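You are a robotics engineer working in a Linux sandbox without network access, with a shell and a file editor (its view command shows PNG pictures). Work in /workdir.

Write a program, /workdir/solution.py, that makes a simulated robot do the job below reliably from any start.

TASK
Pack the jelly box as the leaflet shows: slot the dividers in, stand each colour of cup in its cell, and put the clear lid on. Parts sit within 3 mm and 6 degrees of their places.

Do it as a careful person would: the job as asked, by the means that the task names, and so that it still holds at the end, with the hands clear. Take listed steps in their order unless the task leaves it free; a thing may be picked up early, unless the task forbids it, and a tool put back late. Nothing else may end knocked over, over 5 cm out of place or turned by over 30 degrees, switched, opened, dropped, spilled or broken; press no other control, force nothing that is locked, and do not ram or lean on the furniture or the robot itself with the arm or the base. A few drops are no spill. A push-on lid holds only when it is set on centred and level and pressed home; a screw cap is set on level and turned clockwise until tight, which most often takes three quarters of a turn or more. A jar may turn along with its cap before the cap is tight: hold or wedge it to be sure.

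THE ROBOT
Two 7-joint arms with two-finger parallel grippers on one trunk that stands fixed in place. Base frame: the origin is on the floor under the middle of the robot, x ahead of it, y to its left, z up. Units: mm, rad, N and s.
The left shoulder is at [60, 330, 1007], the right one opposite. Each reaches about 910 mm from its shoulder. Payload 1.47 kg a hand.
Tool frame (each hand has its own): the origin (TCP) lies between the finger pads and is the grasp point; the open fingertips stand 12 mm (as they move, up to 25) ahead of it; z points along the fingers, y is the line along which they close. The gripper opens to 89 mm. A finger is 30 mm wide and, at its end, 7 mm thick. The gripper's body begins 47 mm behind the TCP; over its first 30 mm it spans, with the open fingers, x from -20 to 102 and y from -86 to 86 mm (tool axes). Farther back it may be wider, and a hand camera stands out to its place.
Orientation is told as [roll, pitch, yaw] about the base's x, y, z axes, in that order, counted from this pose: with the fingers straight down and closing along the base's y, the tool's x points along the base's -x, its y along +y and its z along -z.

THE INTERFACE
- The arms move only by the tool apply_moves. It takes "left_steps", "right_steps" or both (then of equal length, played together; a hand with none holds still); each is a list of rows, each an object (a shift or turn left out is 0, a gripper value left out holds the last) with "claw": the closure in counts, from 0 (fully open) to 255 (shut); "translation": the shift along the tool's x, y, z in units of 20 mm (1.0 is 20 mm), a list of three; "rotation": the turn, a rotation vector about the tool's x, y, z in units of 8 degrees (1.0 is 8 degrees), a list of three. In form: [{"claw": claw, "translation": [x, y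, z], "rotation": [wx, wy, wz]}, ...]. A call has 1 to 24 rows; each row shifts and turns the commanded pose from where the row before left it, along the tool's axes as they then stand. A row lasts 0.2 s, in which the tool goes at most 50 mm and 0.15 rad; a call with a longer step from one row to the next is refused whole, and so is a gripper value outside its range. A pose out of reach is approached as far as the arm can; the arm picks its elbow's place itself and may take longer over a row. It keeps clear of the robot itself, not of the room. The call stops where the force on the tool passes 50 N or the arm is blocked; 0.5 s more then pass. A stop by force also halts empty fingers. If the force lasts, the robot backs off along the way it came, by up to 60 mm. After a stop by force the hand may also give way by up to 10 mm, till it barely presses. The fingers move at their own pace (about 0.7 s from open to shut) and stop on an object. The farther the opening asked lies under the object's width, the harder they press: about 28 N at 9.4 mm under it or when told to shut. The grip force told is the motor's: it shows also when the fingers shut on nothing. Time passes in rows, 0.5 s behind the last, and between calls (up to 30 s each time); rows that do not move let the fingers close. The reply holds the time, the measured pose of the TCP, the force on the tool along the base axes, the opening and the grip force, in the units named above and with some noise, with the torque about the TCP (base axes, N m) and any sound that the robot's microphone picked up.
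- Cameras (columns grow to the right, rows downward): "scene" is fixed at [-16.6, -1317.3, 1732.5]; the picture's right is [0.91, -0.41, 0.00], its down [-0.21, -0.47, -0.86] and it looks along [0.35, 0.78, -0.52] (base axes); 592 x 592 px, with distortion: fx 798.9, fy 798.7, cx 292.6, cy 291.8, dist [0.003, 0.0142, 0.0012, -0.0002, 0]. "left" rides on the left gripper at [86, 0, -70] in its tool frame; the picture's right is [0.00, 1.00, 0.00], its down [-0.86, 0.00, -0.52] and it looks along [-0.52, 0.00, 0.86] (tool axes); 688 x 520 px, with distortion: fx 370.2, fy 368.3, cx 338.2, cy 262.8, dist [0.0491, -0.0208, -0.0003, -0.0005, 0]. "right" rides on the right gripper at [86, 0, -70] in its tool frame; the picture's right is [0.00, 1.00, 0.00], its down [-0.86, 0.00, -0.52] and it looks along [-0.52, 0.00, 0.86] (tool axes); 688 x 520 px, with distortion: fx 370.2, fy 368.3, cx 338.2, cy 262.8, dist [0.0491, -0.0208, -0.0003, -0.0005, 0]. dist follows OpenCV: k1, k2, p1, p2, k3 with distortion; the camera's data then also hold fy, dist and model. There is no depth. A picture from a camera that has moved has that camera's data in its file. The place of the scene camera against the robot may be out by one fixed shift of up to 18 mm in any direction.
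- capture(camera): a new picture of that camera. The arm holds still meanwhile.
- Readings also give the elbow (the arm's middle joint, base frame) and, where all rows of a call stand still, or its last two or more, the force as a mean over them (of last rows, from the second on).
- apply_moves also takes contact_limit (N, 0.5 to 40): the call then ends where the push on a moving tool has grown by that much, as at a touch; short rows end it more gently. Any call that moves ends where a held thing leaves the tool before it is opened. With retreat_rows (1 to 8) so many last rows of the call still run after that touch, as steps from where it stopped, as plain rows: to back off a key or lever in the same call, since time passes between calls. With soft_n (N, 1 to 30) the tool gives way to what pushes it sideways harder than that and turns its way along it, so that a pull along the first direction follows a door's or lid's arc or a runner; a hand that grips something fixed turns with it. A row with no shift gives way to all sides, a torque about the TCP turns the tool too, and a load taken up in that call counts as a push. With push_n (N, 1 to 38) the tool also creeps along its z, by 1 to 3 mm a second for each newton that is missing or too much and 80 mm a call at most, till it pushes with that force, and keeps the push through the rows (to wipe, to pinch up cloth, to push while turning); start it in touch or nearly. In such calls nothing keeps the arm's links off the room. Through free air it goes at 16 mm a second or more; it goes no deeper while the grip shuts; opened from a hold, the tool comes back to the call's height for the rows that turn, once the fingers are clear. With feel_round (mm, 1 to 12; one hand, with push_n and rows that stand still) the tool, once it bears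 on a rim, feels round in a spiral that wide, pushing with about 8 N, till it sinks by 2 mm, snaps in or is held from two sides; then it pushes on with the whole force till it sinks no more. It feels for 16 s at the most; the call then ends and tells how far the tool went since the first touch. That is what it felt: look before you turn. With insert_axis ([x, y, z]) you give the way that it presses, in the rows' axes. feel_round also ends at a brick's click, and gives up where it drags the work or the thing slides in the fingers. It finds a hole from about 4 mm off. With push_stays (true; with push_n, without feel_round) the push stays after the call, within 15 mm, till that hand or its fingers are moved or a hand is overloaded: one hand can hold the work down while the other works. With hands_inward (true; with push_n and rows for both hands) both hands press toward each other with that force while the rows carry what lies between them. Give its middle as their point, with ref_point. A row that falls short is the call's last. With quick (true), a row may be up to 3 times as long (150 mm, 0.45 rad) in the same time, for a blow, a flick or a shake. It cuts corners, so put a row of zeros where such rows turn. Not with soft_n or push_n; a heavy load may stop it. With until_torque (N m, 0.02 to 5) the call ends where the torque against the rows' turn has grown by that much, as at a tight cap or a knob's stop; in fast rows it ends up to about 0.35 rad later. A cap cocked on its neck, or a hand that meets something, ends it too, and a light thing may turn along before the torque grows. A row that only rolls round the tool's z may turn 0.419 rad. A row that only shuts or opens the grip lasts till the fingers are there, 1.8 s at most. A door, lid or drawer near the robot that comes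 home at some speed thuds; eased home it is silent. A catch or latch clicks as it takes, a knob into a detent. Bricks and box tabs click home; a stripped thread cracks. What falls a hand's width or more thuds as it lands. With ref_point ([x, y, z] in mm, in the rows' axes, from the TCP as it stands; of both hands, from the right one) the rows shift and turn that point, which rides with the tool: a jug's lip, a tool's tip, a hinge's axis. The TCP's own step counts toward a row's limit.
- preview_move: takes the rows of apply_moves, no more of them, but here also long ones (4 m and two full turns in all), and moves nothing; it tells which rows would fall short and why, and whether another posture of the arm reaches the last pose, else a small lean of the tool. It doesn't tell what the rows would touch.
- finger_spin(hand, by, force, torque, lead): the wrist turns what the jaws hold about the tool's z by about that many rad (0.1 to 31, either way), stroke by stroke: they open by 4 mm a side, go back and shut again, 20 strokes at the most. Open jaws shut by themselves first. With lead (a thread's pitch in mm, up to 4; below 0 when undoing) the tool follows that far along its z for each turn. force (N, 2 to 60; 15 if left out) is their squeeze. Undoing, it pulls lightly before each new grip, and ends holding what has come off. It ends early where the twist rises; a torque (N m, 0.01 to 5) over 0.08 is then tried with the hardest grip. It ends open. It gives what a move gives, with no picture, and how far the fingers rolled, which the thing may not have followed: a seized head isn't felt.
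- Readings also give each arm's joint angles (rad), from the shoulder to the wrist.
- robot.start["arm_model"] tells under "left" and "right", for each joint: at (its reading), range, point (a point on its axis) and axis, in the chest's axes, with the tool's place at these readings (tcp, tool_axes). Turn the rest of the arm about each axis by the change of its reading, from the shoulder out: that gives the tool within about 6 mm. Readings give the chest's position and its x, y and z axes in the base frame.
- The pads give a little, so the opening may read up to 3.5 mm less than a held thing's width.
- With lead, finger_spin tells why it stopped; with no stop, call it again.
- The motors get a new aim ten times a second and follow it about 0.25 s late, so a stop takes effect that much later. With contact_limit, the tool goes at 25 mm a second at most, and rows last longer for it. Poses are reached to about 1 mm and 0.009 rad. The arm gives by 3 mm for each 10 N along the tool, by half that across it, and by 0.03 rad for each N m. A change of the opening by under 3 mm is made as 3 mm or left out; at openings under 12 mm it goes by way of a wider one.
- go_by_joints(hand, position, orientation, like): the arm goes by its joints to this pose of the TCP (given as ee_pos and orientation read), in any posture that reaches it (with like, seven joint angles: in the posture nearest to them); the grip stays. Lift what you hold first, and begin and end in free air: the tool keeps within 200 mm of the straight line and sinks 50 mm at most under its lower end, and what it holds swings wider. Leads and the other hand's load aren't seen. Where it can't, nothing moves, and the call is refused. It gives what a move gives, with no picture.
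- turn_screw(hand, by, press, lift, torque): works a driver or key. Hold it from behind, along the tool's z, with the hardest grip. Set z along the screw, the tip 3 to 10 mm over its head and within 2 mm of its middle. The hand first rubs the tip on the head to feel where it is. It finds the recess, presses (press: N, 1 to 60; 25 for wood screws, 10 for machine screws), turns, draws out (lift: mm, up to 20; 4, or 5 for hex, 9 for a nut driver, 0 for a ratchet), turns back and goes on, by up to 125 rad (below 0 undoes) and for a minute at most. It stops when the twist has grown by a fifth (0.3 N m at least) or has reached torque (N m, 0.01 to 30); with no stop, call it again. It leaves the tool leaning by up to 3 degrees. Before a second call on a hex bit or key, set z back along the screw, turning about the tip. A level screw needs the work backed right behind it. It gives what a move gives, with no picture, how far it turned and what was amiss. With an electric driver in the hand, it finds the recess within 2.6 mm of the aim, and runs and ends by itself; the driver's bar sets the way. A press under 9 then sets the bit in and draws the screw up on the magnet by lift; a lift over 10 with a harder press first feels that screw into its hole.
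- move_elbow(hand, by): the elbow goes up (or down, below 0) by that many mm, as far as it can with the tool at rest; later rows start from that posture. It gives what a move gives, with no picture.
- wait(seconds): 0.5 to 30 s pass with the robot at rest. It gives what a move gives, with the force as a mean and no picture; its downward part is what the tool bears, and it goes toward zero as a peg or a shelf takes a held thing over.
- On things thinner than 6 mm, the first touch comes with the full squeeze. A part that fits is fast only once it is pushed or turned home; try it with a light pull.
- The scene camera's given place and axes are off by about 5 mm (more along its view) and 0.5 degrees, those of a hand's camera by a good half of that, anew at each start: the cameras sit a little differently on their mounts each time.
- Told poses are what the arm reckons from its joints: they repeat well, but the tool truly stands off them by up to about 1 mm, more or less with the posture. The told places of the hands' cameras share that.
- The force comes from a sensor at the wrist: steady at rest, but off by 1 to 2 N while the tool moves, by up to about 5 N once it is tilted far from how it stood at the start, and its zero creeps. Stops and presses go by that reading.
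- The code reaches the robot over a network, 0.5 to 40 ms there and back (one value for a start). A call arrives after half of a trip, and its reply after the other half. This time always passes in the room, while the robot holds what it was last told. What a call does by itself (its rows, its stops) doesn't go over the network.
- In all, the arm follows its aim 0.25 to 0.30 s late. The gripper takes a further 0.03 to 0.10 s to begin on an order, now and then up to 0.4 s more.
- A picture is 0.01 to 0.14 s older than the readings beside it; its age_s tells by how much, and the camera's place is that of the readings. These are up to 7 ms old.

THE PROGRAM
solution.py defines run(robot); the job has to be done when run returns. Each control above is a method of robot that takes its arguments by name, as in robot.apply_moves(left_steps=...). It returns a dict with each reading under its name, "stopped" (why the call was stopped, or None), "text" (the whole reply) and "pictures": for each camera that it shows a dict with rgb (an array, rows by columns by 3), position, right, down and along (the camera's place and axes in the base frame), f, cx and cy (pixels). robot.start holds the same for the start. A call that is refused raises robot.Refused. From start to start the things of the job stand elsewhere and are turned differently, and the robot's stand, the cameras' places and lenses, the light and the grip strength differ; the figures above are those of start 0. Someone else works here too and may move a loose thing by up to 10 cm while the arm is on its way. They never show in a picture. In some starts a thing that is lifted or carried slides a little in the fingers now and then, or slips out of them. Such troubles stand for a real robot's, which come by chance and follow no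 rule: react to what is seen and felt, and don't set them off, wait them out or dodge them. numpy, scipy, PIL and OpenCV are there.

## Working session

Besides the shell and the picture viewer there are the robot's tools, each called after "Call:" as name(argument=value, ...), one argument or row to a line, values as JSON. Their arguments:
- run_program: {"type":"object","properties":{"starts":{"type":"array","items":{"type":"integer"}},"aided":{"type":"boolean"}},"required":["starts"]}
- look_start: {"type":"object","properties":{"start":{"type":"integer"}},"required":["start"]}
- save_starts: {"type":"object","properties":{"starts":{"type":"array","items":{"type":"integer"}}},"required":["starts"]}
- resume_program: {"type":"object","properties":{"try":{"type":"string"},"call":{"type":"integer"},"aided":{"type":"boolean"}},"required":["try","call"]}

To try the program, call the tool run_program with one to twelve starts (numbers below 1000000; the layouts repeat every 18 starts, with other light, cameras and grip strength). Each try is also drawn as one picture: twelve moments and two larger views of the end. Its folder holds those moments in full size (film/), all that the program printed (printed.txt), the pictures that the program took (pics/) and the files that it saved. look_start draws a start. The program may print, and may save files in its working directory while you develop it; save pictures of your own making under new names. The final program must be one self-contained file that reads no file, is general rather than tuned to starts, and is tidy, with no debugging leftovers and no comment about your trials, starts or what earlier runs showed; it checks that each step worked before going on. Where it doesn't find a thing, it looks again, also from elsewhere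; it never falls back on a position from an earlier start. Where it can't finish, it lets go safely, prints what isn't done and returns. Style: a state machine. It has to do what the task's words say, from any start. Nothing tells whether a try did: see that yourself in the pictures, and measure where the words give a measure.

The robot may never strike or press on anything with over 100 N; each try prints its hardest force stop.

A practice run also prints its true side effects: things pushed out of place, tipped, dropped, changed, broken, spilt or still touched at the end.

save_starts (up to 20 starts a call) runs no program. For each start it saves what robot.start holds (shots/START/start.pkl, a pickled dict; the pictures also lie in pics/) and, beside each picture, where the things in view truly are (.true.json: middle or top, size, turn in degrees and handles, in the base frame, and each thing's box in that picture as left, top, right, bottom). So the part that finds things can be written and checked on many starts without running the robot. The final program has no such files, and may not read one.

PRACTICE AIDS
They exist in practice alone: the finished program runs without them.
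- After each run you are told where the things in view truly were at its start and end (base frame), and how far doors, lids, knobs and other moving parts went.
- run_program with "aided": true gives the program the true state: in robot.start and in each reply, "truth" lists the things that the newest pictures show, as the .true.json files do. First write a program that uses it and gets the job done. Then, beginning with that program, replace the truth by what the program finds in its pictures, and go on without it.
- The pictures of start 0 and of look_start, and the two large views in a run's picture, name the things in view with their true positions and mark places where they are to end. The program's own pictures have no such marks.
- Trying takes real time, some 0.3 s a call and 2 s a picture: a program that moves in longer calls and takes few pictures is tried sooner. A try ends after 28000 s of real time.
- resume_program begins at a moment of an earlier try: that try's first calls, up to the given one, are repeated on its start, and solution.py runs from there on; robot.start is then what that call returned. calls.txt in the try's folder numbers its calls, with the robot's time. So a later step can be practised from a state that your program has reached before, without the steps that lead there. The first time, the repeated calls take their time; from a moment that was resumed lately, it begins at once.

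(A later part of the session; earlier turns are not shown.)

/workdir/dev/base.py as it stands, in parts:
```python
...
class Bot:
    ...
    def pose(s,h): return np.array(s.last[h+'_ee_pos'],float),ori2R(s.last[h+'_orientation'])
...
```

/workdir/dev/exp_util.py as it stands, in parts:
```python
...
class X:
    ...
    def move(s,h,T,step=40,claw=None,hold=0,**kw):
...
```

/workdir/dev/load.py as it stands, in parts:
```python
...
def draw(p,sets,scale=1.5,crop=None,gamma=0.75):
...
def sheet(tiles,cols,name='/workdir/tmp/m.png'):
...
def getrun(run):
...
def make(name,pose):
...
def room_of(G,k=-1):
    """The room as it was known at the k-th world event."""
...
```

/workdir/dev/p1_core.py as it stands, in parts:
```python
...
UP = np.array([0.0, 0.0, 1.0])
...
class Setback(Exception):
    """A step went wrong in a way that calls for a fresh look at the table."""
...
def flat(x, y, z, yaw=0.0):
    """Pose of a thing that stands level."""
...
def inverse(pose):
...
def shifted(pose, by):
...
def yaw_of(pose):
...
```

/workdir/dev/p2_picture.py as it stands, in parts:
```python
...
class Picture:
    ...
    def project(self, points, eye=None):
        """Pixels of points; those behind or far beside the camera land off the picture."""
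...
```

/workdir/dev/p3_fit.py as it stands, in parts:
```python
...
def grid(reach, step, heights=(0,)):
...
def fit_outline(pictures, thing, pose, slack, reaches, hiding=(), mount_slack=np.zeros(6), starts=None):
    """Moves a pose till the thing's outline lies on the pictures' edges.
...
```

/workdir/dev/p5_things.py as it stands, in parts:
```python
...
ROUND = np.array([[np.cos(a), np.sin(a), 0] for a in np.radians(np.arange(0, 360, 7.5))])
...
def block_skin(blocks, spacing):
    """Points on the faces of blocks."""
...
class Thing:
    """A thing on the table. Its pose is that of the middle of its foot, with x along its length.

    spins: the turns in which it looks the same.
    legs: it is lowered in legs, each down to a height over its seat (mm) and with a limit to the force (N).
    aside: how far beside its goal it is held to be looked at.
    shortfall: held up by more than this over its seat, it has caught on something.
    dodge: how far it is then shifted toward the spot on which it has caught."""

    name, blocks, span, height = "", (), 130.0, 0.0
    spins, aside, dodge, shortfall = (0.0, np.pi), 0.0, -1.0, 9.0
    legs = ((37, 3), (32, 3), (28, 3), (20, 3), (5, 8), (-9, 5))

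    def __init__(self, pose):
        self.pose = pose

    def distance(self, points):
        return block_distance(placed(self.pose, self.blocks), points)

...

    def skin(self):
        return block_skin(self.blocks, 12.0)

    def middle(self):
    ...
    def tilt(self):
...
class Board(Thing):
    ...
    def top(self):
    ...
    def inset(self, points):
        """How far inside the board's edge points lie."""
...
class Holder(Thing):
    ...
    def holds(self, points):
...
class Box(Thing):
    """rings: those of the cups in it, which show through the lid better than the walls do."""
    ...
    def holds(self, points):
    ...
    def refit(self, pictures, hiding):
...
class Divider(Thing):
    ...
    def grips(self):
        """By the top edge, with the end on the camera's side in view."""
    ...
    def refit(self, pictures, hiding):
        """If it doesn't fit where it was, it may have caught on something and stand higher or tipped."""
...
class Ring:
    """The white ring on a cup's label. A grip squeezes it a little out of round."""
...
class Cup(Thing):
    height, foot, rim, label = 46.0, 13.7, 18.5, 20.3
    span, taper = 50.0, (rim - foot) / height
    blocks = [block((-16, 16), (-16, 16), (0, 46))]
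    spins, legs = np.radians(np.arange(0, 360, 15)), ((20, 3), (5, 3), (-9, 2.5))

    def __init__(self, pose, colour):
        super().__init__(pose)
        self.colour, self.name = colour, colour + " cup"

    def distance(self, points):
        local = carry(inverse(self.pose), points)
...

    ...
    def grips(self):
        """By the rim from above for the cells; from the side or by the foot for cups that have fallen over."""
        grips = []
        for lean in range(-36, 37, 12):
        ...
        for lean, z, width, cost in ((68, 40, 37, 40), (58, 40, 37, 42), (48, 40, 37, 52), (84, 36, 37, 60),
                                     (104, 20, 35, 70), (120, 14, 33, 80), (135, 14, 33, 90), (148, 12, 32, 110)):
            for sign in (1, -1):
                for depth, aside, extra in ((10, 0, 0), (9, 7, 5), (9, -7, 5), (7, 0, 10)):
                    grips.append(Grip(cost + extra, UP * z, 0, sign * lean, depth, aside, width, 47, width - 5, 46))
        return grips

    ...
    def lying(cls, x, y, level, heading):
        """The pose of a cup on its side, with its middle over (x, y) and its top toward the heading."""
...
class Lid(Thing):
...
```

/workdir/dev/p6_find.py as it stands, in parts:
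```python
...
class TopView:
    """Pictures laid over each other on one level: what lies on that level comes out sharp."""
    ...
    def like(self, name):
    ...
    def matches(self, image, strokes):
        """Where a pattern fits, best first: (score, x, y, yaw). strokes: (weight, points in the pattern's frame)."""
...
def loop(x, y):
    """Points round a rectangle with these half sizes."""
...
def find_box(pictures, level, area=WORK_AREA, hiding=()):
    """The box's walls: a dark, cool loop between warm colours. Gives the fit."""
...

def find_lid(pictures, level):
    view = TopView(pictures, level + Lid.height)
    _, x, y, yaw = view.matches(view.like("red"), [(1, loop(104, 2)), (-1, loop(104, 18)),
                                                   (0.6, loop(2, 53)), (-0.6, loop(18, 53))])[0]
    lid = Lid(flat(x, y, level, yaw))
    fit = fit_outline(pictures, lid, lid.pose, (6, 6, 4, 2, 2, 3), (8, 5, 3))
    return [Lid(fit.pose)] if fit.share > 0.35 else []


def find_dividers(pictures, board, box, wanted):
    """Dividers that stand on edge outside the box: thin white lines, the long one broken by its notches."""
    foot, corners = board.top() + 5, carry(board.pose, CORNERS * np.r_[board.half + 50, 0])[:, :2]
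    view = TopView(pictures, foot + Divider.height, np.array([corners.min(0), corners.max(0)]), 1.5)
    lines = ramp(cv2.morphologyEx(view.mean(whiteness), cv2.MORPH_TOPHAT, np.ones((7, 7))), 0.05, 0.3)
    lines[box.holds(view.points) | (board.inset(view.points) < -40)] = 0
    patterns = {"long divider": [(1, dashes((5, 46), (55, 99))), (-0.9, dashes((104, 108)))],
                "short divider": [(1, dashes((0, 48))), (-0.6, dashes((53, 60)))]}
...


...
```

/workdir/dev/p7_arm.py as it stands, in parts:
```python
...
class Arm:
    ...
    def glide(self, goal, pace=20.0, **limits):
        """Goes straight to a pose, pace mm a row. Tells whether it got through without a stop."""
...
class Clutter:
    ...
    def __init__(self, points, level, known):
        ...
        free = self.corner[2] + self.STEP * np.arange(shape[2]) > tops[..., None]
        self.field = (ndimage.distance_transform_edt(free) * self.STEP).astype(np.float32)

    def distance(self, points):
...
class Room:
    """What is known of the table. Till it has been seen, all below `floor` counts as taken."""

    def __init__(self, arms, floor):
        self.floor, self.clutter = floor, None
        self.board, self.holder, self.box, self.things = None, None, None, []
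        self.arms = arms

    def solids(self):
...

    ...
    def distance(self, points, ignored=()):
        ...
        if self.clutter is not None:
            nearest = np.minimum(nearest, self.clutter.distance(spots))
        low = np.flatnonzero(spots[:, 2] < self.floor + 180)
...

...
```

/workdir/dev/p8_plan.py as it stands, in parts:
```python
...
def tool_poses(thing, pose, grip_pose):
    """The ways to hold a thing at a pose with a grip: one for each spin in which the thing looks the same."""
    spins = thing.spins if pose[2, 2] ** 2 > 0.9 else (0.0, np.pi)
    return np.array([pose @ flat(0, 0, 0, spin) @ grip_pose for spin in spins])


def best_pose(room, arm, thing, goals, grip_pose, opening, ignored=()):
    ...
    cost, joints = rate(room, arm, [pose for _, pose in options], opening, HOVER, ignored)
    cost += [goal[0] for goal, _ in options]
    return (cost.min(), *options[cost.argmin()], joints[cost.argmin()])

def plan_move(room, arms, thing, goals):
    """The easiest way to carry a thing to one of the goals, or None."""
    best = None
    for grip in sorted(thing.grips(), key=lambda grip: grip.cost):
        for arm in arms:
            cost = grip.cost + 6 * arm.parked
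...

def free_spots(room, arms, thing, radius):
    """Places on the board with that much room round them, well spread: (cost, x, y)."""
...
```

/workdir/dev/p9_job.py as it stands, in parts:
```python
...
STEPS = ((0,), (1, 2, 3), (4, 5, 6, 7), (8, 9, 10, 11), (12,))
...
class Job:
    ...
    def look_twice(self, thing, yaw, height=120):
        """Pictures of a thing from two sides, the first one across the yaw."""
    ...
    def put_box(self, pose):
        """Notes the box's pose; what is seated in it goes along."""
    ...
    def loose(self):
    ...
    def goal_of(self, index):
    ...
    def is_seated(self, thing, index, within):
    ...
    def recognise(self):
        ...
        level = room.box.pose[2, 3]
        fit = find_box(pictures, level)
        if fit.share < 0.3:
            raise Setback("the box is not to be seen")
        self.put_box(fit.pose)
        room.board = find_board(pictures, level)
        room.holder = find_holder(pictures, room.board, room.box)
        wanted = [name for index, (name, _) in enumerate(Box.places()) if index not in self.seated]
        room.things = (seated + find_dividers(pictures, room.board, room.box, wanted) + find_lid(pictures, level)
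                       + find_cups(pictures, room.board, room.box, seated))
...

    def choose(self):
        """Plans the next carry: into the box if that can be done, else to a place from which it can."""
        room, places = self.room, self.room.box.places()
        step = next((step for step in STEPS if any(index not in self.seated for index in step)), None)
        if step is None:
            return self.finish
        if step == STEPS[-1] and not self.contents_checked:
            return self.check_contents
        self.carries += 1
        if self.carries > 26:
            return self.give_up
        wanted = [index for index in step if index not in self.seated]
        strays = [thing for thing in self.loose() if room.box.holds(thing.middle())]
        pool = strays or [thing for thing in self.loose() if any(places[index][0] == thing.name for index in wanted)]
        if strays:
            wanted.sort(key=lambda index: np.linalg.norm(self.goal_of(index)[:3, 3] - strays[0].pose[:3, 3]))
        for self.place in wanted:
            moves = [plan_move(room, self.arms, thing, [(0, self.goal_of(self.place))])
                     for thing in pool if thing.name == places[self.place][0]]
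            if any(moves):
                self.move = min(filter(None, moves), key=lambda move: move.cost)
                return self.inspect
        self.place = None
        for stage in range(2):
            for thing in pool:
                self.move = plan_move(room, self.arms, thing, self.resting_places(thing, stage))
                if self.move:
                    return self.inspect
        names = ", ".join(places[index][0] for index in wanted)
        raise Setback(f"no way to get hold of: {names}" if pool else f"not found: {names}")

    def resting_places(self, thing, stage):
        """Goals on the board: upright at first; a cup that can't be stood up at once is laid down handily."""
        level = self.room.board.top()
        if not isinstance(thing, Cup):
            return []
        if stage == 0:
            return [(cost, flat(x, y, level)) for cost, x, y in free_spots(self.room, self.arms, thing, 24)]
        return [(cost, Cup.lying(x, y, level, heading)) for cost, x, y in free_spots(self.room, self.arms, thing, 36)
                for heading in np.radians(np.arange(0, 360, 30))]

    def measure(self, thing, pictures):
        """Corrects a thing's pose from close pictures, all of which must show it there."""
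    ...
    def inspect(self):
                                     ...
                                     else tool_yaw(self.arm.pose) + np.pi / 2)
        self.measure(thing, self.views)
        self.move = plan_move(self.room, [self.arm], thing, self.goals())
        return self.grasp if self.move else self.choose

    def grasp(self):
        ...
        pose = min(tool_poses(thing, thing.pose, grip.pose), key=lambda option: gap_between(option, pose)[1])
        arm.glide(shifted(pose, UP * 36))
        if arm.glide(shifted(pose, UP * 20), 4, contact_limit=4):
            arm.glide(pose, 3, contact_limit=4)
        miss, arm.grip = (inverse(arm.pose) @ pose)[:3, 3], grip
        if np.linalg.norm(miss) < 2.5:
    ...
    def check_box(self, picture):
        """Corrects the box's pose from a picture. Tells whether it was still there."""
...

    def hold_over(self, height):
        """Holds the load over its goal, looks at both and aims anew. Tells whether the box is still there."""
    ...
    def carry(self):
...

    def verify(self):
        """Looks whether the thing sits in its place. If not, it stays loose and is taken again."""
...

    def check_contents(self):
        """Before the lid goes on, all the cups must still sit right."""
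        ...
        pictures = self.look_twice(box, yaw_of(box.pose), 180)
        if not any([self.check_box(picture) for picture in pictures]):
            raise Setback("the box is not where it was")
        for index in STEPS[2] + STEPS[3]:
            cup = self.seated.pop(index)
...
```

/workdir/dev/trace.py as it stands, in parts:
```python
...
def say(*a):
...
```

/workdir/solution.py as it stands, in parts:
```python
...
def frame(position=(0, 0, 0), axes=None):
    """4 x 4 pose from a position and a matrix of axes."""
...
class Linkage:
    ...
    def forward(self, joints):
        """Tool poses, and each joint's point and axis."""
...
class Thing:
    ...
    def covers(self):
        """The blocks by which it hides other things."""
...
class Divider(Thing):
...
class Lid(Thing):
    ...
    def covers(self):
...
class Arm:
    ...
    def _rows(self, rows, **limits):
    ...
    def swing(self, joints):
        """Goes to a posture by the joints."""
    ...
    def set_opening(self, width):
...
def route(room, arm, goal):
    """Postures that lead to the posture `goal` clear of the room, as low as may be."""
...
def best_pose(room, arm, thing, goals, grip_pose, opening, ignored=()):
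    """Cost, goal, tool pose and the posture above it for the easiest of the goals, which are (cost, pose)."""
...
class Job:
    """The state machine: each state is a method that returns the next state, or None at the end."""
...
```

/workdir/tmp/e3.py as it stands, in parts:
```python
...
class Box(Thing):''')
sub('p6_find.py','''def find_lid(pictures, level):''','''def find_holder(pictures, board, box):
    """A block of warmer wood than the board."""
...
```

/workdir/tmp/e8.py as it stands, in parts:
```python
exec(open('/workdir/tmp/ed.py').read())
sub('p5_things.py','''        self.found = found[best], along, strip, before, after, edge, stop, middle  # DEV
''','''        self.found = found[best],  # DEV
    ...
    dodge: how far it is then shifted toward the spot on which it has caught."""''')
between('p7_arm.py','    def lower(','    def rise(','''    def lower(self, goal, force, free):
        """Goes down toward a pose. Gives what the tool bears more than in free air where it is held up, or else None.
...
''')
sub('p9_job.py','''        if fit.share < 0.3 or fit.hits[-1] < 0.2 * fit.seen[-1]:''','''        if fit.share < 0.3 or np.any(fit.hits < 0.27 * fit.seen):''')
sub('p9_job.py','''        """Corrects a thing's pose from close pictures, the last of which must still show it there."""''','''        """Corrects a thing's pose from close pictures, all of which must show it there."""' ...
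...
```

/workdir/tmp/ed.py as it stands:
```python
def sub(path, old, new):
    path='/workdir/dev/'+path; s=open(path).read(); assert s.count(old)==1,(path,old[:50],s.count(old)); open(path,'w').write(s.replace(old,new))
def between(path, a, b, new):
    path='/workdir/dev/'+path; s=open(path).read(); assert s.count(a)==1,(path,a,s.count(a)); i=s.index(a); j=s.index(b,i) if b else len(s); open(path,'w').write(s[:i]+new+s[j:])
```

```bash
cd /workdir && cat > tmp/s2.py <<'E'
import glob,pickle,numpy as np,re
for d in sorted(glob.glob('/workdir/runs/0[01]*')):
    try: L=open(d+'/log.txt').read().split('\n')
    except Exception: continue
    g=None;out=[]
    for l in L:
        w=l.split()
        if len(w)<2: continue
        if w[1]=='grip': g=int(w[0]); n=w[2][:3]+w[3][0]
        if w[1]=='==': st=w[2]
        if w[1]=='DIP' or 'slipped' in l: out.append(f"{n}+{int(w[0])-g}s:{st[:5]}"+('OUT' if 'slipped' in l else ''))
    print(d[14:],sum(' grip ' in l for l in L),*out)
E
python3 tmp/s2.py; grep -h -i "drop\|fell\|side eff" runs/00[789]*/printed.txt | head
```

```text
007_start0 4
008_start0 50
008_start2 48
010_start0 15 shod+2s:grasp shod+2s:grasp shod+2s:graspOUT
010_start2 17 orac+5s:carry orac+5s:carryOUT purc+3s:grasp purc+3s:graspOUT
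011_start12 14 orac+5s:carry orac+5s:carryOUT
011_start14 3
011_start3 15
011_start5 19 lidr+5s:carry lidr+5s:carryOUT
011_start7 12
011_start9 14
```

```bash
cd /workdir && for r in 008_start0 008_start2 009_start0; do echo $r; ls runs/$r; grep -n -i "slip\|setback" runs/$r/log.txt runs/$r/printed.txt 2>/dev/null | cut -c1-140 | head -8; done; cat > tmp/s3.py <<'E'
import pickle,numpy as np
np.set_printoptions(precision=0,suppress=True)
for r in('011_start12','011_start5'):
    G=pickle.load(open(f'/workdir/runs/{r}/log.pkl','rb')); R=G['reads']
    for i,x in enumerate(R):
        if x[6] and x[5]<2:
            for y in R[i-4:i+1]: print(r,round(y[0],1),y[2],y[4],y[5],y[7][:3,3],(y[9] or '')[:90])
E
python3 tmp/s3.py
```

```text
008_start0
calls.txt
film
film.png
log.pkl
log.txt
pics
printed.txt
solution.py
runs/008_start0/printed.txt:1:setback: the box is out of reach
runs/008_start0/printed.txt:2:setback: the orange cup has slipped out of the fingers
runs/008_start0/printed.txt:3:setback: the fingers missed the orange cup
runs/008_start0/printed.txt:4:setback: the fingers missed the orange cup
008_start2
calls.txt
film
film.png
log.pkl
log.txt
pics
printed.txt
solution.py
runs/008_start2/printed.txt:1:setback: no way to get hold of: short divider
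runs/008_start2/printed.txt:2:setback: the fingers missed the green cup
009_start0
calls.txt
film
film.png
printed.txt
solution.py
011_start12 655.4 grasp 47.1 0.0 [715. 283. 826.] 
011_start12 656.3 grasp 35.9 9.3 [715. 283. 826.] 
011_start12 658.1 grasp 35.9 9.8 [715. 283. 846.] 
011_start12 659.4 grasp 35.9 9.5 [715. 283. 891.] 
011_start12 660.8 carry 32.5 0.1 [706. 229. 892.] stopped (left hand): the held thing left the tool; the commanded pose is now the measured 
011_start5 1139.8 grasp 55.7 0.1 [ 729. -249.  853.] 
011_start5 1141.0 grasp 40.0 27.2 [ 729. -249.  854.] 
011_start5 1142.8 grasp 40.0 27.6 [ 728. -249.  874.] 
011_start5 1144.2 grasp 40.0 27.6 [ 729. -249.  919.] 
011_start5 1145.9 carry 28.8 0.1 [674.   4. 924.] stopped (right hand): the held thing left the tool; the commanded pose is now the measured
```

```bash
cd /workdir && cat > tmp/e9.py <<'E'
exec(open('/workdir/tmp/ed.py').read())
sub('p7_arm.py','''        self.field = (ndimage.distance_transform_edt(free) * self.STEP).astype(np.float32)
''','''        self.field = self.STEP * (ndimage.distance_transform_edt(free) - ndimage.distance_transform_edt(~free) + ~free)
        self.field = self.field.astype(np.float32)
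''')
sub('p7_arm.py','''    """What is known of the table. Till it has been seen, all below `floor` counts as taken."""
''','''    """What is known of the table. Till it has been seen, all below `floor` counts as taken.

    The depth maps make the clutter look fatter than it is; where a thing is hemmed in, `leeway` mm are taken off."""
''')
sub('p7_arm.py','''        self.floor, self.clutter = floor, None
''','''        self.floor, self.clutter, self.leeway = floor, None, 0
''')
sub('p7_arm.py','''self.clutter.distance(spots))''','''self.clutter.distance(spots) + self.leeway)''')
sub('p5_things.py','''(104, 20, 35, 70), (120, 14, 33, 80), (135, 14, 33, 90), (148, 12, 32, 110)):''','''(104, 20, 35, 70), (120, 14, 33, 80), (135, 14, 33, 90), (148, 12, 32, 110), (135, 8, 31, 115)):''')
sub('p5_things.py','''sign * lean, depth, aside, width, 47, width - 5, 46))''','''sign * lean, depth, aside, width, width + 10, width - 5, width + 9))''')
sub('p5_things.py','''    spins, legs = np.radians(np.arange(0, 360, 15)), ((20, 3), (5, 3), (-9, 2.5))
''','''    legs = ((20, 3), (5, 3), (-9, 2.5))
''')
sub('p5_things.py','''    def skin(self):
        return np.vstack([ROUND[::4]''','''    def spins(self, pose):
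        return np.radians(np.arange(0, 360, 15) if pose[2, 2] ** 2 > 0.9 else (0, 15, -15, 180, 195, 165))

    def skin(self):
        return np.vstack([ROUND[::4]''')
sub('p5_things.py','''    spins: the turns in which it looks the same.
''','')
sub('p5_things.py','''    spins, aside, dodge, shortfall = (0.0, np.pi), 0.0, -1.0, 9.0''','''    aside, dodge, shortfall = 0.0, -1.0, 9.0''')
sub('p5_things.py','''    def skin(self):
        return block_skin(self.blocks, 12.0)
''','''    def spins(self, pose):
        """The turns about its own z in which it is the same."""
        return 0.0, np.pi

    def skin(self):
        return block_skin(self.blocks, 12.0)
''')
sub('p8_plan.py','''    spins = thing.spins if pose[2, 2] ** 2 > 0.9 else (0.0, np.pi)
    return np.array([pose @ flat(0, 0, 0, spin) @ grip_pose for spin in spins])''','''    return np.array([pose @ flat(0, 0, 0, spin) @ grip_pose for spin in thing.spins(pose)])''')
sub('p8_plan.py','''    cost += [goal[0] for goal, _ in options]
''','''    cost += [goal[0] + 20 * abs(pose[2, 1]) for goal, pose in options]
''')
sub('p8_plan.py','''    best = None
    for grip in sorted(thing.grips(), key=lambda grip: grip.cost):
''','''    best = None
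    for grip in sorted(thing.grips(), key=lambda grip: grip.cost) if goals else ():
''')
s=open('/workdir/dev/p8_plan.py').read(); s=s[:s.index('def free_spots')]+'''def free_spots(room, arms, thing, footprint):
    """Places on the board that have room for a footprint (points round the place), well spread: (cost, x, y)."""
    board = room.board
    points = carry(board.pose, grid(board.half[0], 10.0, [board.height + 10]))
    points = points[board.inset(points[:, None] + footprint).min(1) > 0]
    obstacles = [solid for solid in (*room.solids(), room.clutter) if solid is not board and solid is not thing]
    spare = np.min([[solid.distance(points + step) for solid in obstacles] for step in footprint], axis=(0, 1))
    packer = min(arms, key=lambda arm: np.linalg.norm(arm.linkage.shoulder - room.box.pose[:3, 3]))
    reach = np.linalg.norm(points[:, :2] - packer.linkage.shoulder[:2], axis=1)
    cost = np.where(spare > 10, 0.3 * (45 - spare).clip(0) + 0.3 * (reach - 620).clip(0)
                    + 0.02 * np.linalg.norm(points - thing.middle(), axis=1), np.inf)
    spots = []
    while np.isfinite(cost).any() and len(spots) < 14:
        point = points[cost.argmin()]
        spots.append((cost.min(), point[0], point[1]))
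        cost[np.linalg.norm(points - point, axis=1) < 50] = np.inf
    return spots


def resting_places(room, arms, thing, stage):
    """Goals on the board: upright at first; a cup that can't be stood up at once is laid down handily."""
    level, goals = room.board.top(), []
    if isinstance(thing, Lid) and stage == 0:
        for yaw in yaw_of(room.board.pose) + np.array([0, np.pi / 2]):
            footprint = carry(flat(0, 0, 0, yaw), grid(1, 1 / 3) * [108, 57, 0])
            goals += [(cost, flat(x, y, level, yaw)) for cost, x, y in free_spots(room, arms, thing, footprint)]
    if isinstance(thing, Cup):
        for cost, x, y in free_spots(room, arms, thing, ROUND[::6] * (24, 36)[stage]):
            poses = [Cup.lying(x, y, level, heading) for heading in np.radians(np.arange(0, 360, 30))]
            goals += [(cost, pose) for pose in (poses if stage else [flat(x, y, level)])]
    return goals
'''
open('/workdir/dev/p8_plan.py','w').write(s)
between('p9_job.py','    def choose(self):','    def measure(','''    def choose(self):
        """Picks the next carry. Strays in or on the box come first."""
        room, places = self.room, self.room.box.places()
        step = next((step for step in STEPS if any(index not in self.seated for index in step)), None)
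        if step is None:
            return self.finish
        wanted = [index for index in step if index not in self.seated]
        strays = [thing for thing in self.loose() if room.box.holds(carry(thing.pose, thing.skin())).any()]
        if step == STEPS[-1] and not self.contents_checked:
            if not strays:
                return self.check_contents
            wanted = []
        self.carries += 1
        if self.carries > 26:
            return self.give_up
        pool = strays or [thing for thing in self.loose() if any(places[index][0] == thing.name for index in wanted)]
        if not pool:
            raise Setback("not found: " + ", ".join(places[index][0] for index in wanted))
        if strays:
            wanted.sort(key=lambda index: np.linalg.norm(self.goal_of(index)[:3, 3] - strays[0].pose[:3, 3]))
        elif step == STEPS[1]:
            wanted.sort(key=lambda index: -self.goal_of(index)[0, 3])
        for room.leeway in (0, 4, 8, 12):
            if self.plan(pool, wanted):
                return self.inspect
        room.leeway = 0
        raise Setback("no way to get hold of: " + ", ".join(thing.name for thing in pool))

    def plan(self, pool, wanted):
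        """Plans to carry one of the things into the box if that can be done, else to a place from which it can."""
        room, places = self.room, self.room.box.places()
        for self.place in wanted:
            moves = [plan_move(room, self.arms, thing, [(0, self.goal_of(self.place))])
                     for thing in pool if thing.name == places[self.place][0]]
            if any(moves):
                self.move = min(filter(None, moves), key=lambda move: move.cost)
                return True
        self.place = None
        for stage in range(2):
            for thing in pool:
                self.move = plan_move(room, self.arms, thing, resting_places(room, self.arms, thing, stage))
                if self.move:
                    return True
        return False

''')
sub('p9_job.py','''        arm.glide(shifted(pose, UP * 36))
        if arm.glide(shifted(pose, UP * 20), 4, contact_limit=4):
            arm.glide(pose, 3, contact_limit=4)
''','''        for height in (36, 20, 0):
            if not arm.glide(shifted(pose, UP * height), 4 if height else 3, contact_limit=4):
                break
''')
E
python3 tmp/e9.py; cat > tmp/c3.py <<'E'
exec(open('/workdir/dev/load.py').read())
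import time
G=getrun('011_start7'); t=time.time(); room,arms,P=room_of(G,0); print(time.time()-t)
cup=[c for c in room.things if 'purple' in c.name and c.tilt()>1][0]
for room.leeway in(0,4,8,12):
  for stage in(0,1):
    t=time.time(); m=plan_move(room,arms,cup,resting_places(room,arms,cup,stage)); print(room.leeway,stage,m and (m.cost,m.arm.side,m.grip.cost,m.grip.width),round(time.time()-t,1))
lid=[c for c in room.things if 'lid' in c.name][0]; t=time.time(); print([(round(c),p[:2,3]) for c,p in resting_places(room,arms,lid,0)],time.time()-t)
G=getrun('011_start5'); W=[e for e in G['events'] if e['kind']=='world']; print([w['n'] for w in W])
i0=[i for i,p in enumerate(G['pics']) if p['state']=='survey' and i>100][0]; print(i0)
c=np.array([670,15,820.]); ids=sorted(range(i0,i0+24,2),key=lambda i:np.linalg.norm(G['P'][i].project(c[None])[0]-[344,170]))[:2]
sheet([draw(G['P'][i],[],1) for i in ids],2); print([t for t in G['pics'][ids[0]]['truth'] if 'lid' in t['name'] or 'base' in t['name']])
E
python3 tmp/c3.py
```

```text
7.690237522125244
0 0 None 0.8
0 1 None 0.8
4 0 None 0.8
4 1 None 0.8
8 0 None 0.8
8 1 None 0.8
12 0 None 0.9
12 1 (np.float64(165.70823108071704), 'left', 120, 31) 1.4
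[(5, array([ 675.3, -291.1])), (62, array([615.3, 188.9])), (61, array([575.3, 218.9]))] 0.19208359718322754
[38, 213, 239]
167
[{'name': 'blue gift box base', 'centre': [674.0, 10.0, 784.0], 'size': [222.0, 120.0, 30.0], 'yaw': -90.0, 'tilt': 0, 'foot_top_z': [769.0, 799.0]}, {'name': 'clear lid', 'centre': [663.0, 25.0, 833.0], 'size': [216.0, 114.0, 78.0], 'yaw': -92.0, 'tilt': 13, 'foot_top_z': [772.0, 895.0]}]
```

View /workdir/tmp/m.png

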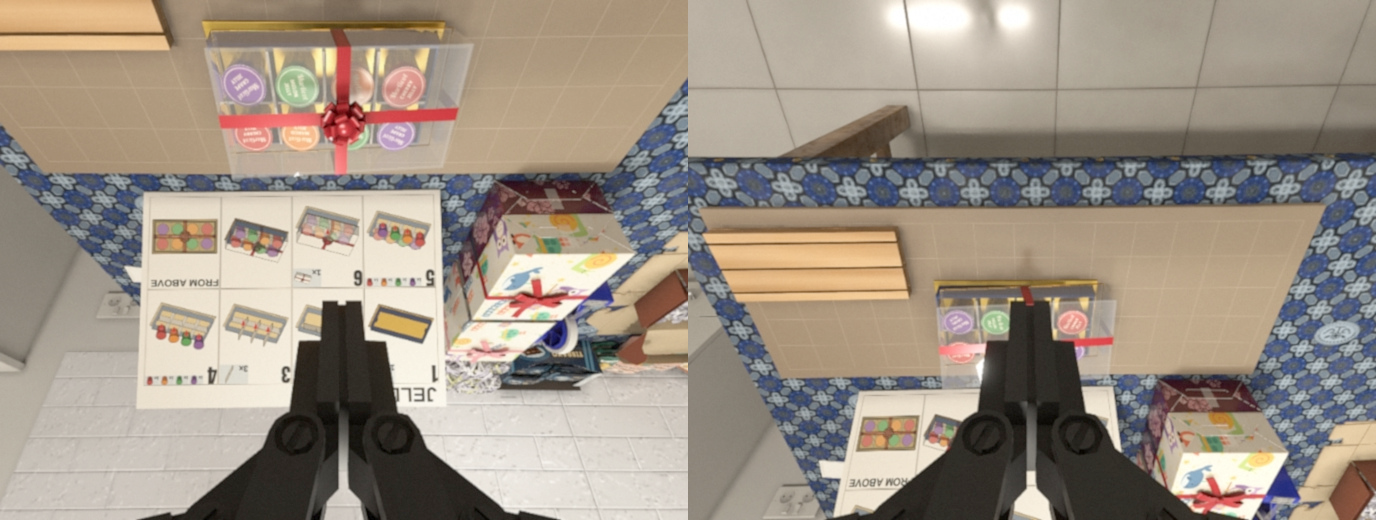

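```bash
cd /workdir && cat > tmp/l1.py <<'E'
exec(open('/workdir/dev/load.py').read())
import time
G=getrun('011_start5'); S=[i for i,p in enumerate(G['pics']) if p['state']=='survey' and i>100 and (G['pics'][i-1]['state']!='survey')]
print(S,len(G['pics']),[i for i,p in enumerate(G['pics']) if p['state']!='survey' and i>160])
e=[e for e in G['events'] if e['n']<167][-1]; box=Box(e['box']); cups=[make(*t) for t in e['things'] if 'cup' in t[0]]
for a,b in((167,189),(189,213),(215,239),(241,265)):
    P=G['P'][a:b]; box.rings=(); f0=box.refit(P,()); f=find_box(P,box.pose[2,3])
    box.rings=[Ring(carry(inverse(box.pose)@c.pose,UP*46)) for c in cups]; f1=box.refit(P,()); f2=fit_outline(P,box,f.pose,(4,4,0,0,0,2),(10,6,4,3))
    print(*[f"{x.pose[:2,3]} {np.degrees(yaw_of(x.pose)):.1f} {x.share:.2f} |" for x in(f0,f,f1,f2)])
    for rise in(0,15,30,45):
        t=time.time(); level=box.pose[2,3]+rise; view=TopView(P,level+55)
        s,x,y,yaw=view.matches(view.like("red"), [(1, loop(104, 2)), (-1, loop(104, 18)),(0.6, loop(2, 53)), (-0.6, loop(18, 53))])[0]
        lid=Lid(flat(x,y,level,yaw)); fit=fit_outline(P,lid,lid.pose,(6,6,10,12,8,3),(16,12,8,5,3)); lid.pose=fit.pose
        print('  ',rise,round(s,2),carry(lid.pose,UP*39),round(np.degrees(lid.tilt())),round(fit.share,2),round(time.time()-t,1))
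E
python3 tmp/l1.py
```

```text
[167, 215, 241] 333 [161, 162, 163, 164, 165, 166, 213, 214, 239, 240]
[674.1  10.3] 90.0 0.27 | [850.2 -13.3] 90.3 0.25 | [673.5   9.8] 90.1 0.39 | [849.4 -12.7] 90.6 0.17 |
   0 0.63 [661.5  24.4 835.3] 13 0.6 1.1
   15 0.91 [661.5  24.3 835.4] 12 0.6 1.2
   30 1.01 [661.4  24.3 835.4] 12 0.6 1.2
   45 0.72 [661.4  24.3 835.5] 12 0.6 1.1
[675.6   9.6] 90.1 0.34 | [848.   88.7] 90.2 0.30 | [672.8   9.2] 90.1 0.36 | [847.8  88.8] 90.1 0.19 |
   0 0.62 [661.2  24.4 834.9] 12 0.63 1.3
   15 0.96 [661.1  24.3 835. ] 12 0.63 1.5
   30 1.05 [661.1  24.3 835. ] 12 0.63 1.4
   45 0.75 [661.1  24.2 835. ] 12 0.63 1.5
[675.3  10.1] 90.3 0.34 | [675.4  10. ] 90.3 0.34 | [673.4   9.9] 90.3 0.35 | [673.6  10. ] 90.3 0.35 |
   0 0.61 [661.   24.1 835.7] 12 0.58 1.2
   15 0.94 [660.9  24.1 835.7] 12 0.58 1.2
   30 1.01 [660.9  24.1 835.8] 12 0.58 1.2
   45 0.72 [660.9  24.1 835.8] 12 0.58 1.2
[674.   10.5] 90.1 0.27 | [849.2  -8.8] 90.3 0.23 | [673.7  10. ] 90.1 0.38 | [848.9  -8.6] 90.6 0.16 |
   0 0.63 [661.7  24.6 835.4] 12 0.58 1.2
   15 0.92 [661.6  24.4 835.4] 12 0.59 1.3
   30 1.03 [661.6  24.4 835.4] 12 0.59 1.2
   45 0.72 [661.4  24.3 835.5] 12 0.59 1.2
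```

```bash
cd /workdir && cat > tmp/e10.py <<'E'
exec(open('/workdir/tmp/ed.py').read())
between('p6_find.py','def find_lid(','def find_dividers(','''def find_lid(pictures, level):
    """The cross of its red ribbons; it stands on the board, or askew on other things."""
    fits = []
    for foot, slack in ((level, (6, 6, 4, 2, 2, 3)), (level + 25, (6, 6, 10, 12, 8, 3))):
        view = TopView(pictures, foot + Lid.height)
        _, x, y, yaw = view.matches(view.like("red"), [(1, loop(104, 2)), (-1, loop(104, 18)),
                                                       (0.6, loop(2, 53)), (-0.6, loop(18, 53))])[0]
        lid = Lid(flat(x, y, foot, yaw))
        fits.append(fit_outline(pictures, lid, lid.pose, slack, (16, 12, 8, 5, 3) if fits else (8, 5, 3)))
    fit = max(fits, key=lambda fit: fit.share)
    return [Lid(fit.pose)] if fit.share > 0.35 else []


''')
sub('p9_job.py','''        fit = find_box(pictures, level)
        if fit.share < 0.3:
            raise Setback("the box is not to be seen")
        self.put_box(fit.pose)
''','''        fits = [fit_outline(pictures, room.box, pose, (4, 4, 0, 0, 0, 2), (10, 6, 4, 3))
                for pose in (room.box.pose, find_box(pictures, level).pose)]
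        fit = max(fits, key=lambda fit: fit.share)
        say('box', [round(f.share, 2) for f in fits])  # DEV
        if fit.share < 0.25:
            raise Setback("the box is not to be seen")
        self.put_box(fit.pose)
''')
sub('p9_job.py','find_dividers(pictures, room.board, room.box, wanted)','find_dividers(pictures, room.board, seated, wanted)')
sub('p6_find.py','def find_dividers(pictures, board, box, wanted):','def find_dividers(pictures, board, seated, wanted):')
sub('p6_find.py','Dividers that stand on edge outside the box:','Dividers that stand on edge:')
sub('p6_find.py','''    lines[box.holds(view.points) | (board.inset(view.points) < -40)] = 0
''','''    lines[board.inset(view.points) < -40] = 0
    for thing in seated:
        lines[thing.distance(view.points - 2 * UP) < 3] = 0
''')
sub('p9_job.py','''        self.measure(thing, self.views)
        self.move = plan_move''','''        self.measure(thing, self.views)
        if self.place is not None and self.is_seated(thing, self.place, 5.0) and self.confirm(thing, self.views):
            return self.choose
        self.move = plan_move''')
between('p9_job.py','    def verify(self):','    def check_contents(','''    def confirm(self, thing, pictures):
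        """Measures the box and the thing in the same pictures, and notes the thing as seated if it is."""
        if not any([self.check_box(picture) for picture in pictures]) and not isinstance(thing, Lid):
            raise Setback("the box is not where it was")
        self.measure(thing, pictures)
        if self.is_seated(thing, self.place, 2.0):
            self.seated[self.place] = thing
        return self.place in self.seated

    def verify(self):
        """Looks whether the thing sits in its place. If not, it stays loose and is taken again."""
        self.confirm(self.move.thing, self.look_twice(self.move.thing, yaw_of(self.goal_of(self.place))))
        return self.choose

''')
E
python3 tmp/e10.py; grep -n "isinstance(thing, Lid)" dev/p9_job.py; grep -h "seat lid" runs/01*/log.txt; grep -h -B2 "seat lid" runs/011_start3/log.txt | cut -c1-200
```

```text
364:        if not any([self.check_box(picture) for picture in pictures]) and not isinstance(thing, Lid):
1061 seat lid [ 0.7 -0.8 -1.1] [1.1 0.4]
1208 seat lid [-0.2 -0.3 -0.7] [0.  0.2]
1120 seat lid [-0.4  0.4 -1.9] [0.2 0.6]
967 seat lid [-1.   0.2 -0.3] [0.1 0.2]
889 seat lid [ 0.1 -0.8 -0.7] [0.2 0.1]
960 == verify p141 cpu78
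967 fit lid p142 [152  95] [175 131] moved [ 1.  -0.2 -0.3] [-0.   0.2 -0.1] err[0.2 0.4 0.3] tilt 0/0 yaw-0.4
967 seat lid [-1.   0.2 -0.3] [0.1 0.2]
```

```bash
cd /workdir && cat > tmp/l2.py <<'E'
exec(open('/workdir/dev/load.py').read())
for r in('010_start0','010_start2','011_start3','011_start9','011_start12'):
    G=getrun(r); e=G['events'][-1]; box=Box(e['box']); cups=[make(*t) for t in e['things'] if 'cup' in t[0]]; lid=Lid(e['after'])
    box.rings=[Ring(carry(inverse(box.pose)@c.pose,UP*46)) for c in cups]
    cov=[c for t in e['things'] for c in make(*t).covers()]+lid.covers()
    for i in(e['n']-2,e['n']-1):
        f=box.refit([G['P'][i]],cov); print(r,round(f.share,2),f.seen,(inverse(box.pose)@f.pose)[:2,3],(inverse(f.pose)@lid.pose)[:3,3],end=' | ')
    print()
E
python3 tmp/l2.py
cat > dev/drop.py <<'E'


_carry, _rng = Job.carry, None
def _drop(self):
    global _rng
    arm, thing = self.arm, self.move.thing
    if _rng is None:
        _rng = np.random.default_rng(int(abs(self.robot.start['left_ee_pos'][0] * 10 + self.room.box.pose[0, 3] * 100))); self.dropping = False; self.dropped = 0
    self.dropping = self.dropping or _rng.random() < 0.45 or len(self.seated) == 3
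    if not self.dropping or not isinstance(thing, Divider):
        return _carry(self)
    _, _, self.target, above = best_pose(self.room, arm, thing, self.goals(), inverse(arm.load_pose), self.move.grip.loose, (thing,))
    stops = np.array([arm.joints] + route(self.room, arm, above)); f = _rng.choice([0, 0.1, 0.25, 0.45, 0.7, 0.9])
    at = lambda f: np.array([np.interp(f * (len(stops) - 1), np.arange(len(stops)), stops[:, k]) for k in range(7)])
    if f: arm.swing(at(f))
    goal = arm.linkage.forward(at(min(f + 0.25, 1)))[0][0]; way = (goal[:3, 3] - arm.pose[:3, 3]) @ arm.pose[:3, :3]
    arm.load = None; say('drop', thing.name, f, arm.pose[:3, 3])
    arm._rows([{"translation": (way / 60).clip(-1.4, 1.4).tolist(), "claw": 232} for k in range(3)])
    arm.set_opening(22); self.room.things.remove(thing); self.seated[self.place] = Divider(frame((0, 0, -900)), thing.name); self.fake = getattr(self, 'fake', []) + [self.place]
    if len(self.seated) < 4: return self.choose
    for k in self.fake: self.seated.pop(k)
    self.recognise = lambda: None
    return self.survey
_drop.__name__ = 'carry'; Job.carry = _drop
E
cat > dev/build.py <<'E'
import glob,sys
src=''.join(open(f).read() for f in sorted(glob.glob('/workdir/dev/p[0-9]*.py')))
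if 'final' in sys.argv: src=''.join(l for l in src.splitlines(True) if '# DEV' not in l)
else: src+=''.join(open(f'/workdir/dev/{n}.py').read() for n in ['trace']+sys.argv[1:])
compile(src,'solution.py','exec'); open('/workdir/solution.py','w').write(src); print(len(src.splitlines()),'lines')
E
python3 dev/build.py
```

```text
010_start0 0.77 [836] [ 0.1 -0. ] [ 0.7 -0.6  2.9] | 010_start0 0.62 [625] [ 0.4 -0.5] [ 0.5 -0.1  2.9] | 
010_start2 0.79 [759] [-0.6 -0.2] [ 0.5 -0.2  3.3] | 010_start2 0.9 [674] [-0.8 -0.3] [ 0.7 -0.1  3.3] | 
011_start3 0.82 [815] [-0.7  0.6] [-0.2 -0.4  3.7] | 011_start3 0.84 [631] [-0.8  0.3] [-0.  -0.   3.7] | 
011_start9 0.81 [810] [-0.5 -0.2] [ 0.7 -0.6  3.3] | 011_start9 0.71 [654] [-0.6 -0.8] [0.8 0.  3.3] | 
011_start12 0.78 [831] [-0.3  0.4] [-0.3 -0.2  2.1] | 011_start12 0.9 [639] [0.5 0.5] [-1.1 -0.2  2.1] | 
1901 lines
```

```bash
cd /workdir && python3 - <<'E'
exec(open('/workdir/tmp/ed.py').read())
sub('p9_job.py','''        if not any([self.check_box(picture) for picture in pictures]) and not isinstance(thing, Lid):
            raise Setback("the box is not where it was")
        self.measure(thing, pictures)
''','''        self.measure_box(pictures)
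        self.measure(thing, pictures)
''')
sub('p9_job.py','''        if not any([self.check_box(picture) for picture in pictures]):
            raise Setback("the box is not where it was")
''','''        self.measure_box(pictures)
''')
sub('p9_job.py','''    def hold_over(self''','''    def measure_box(self, pictures):
        if not any([self.check_box(picture) for picture in pictures]):
            raise Setback("the box is not where it was")

    def hold_over(self''')
E
python3 dev/build.py drop
```

```text
1927 lines
```

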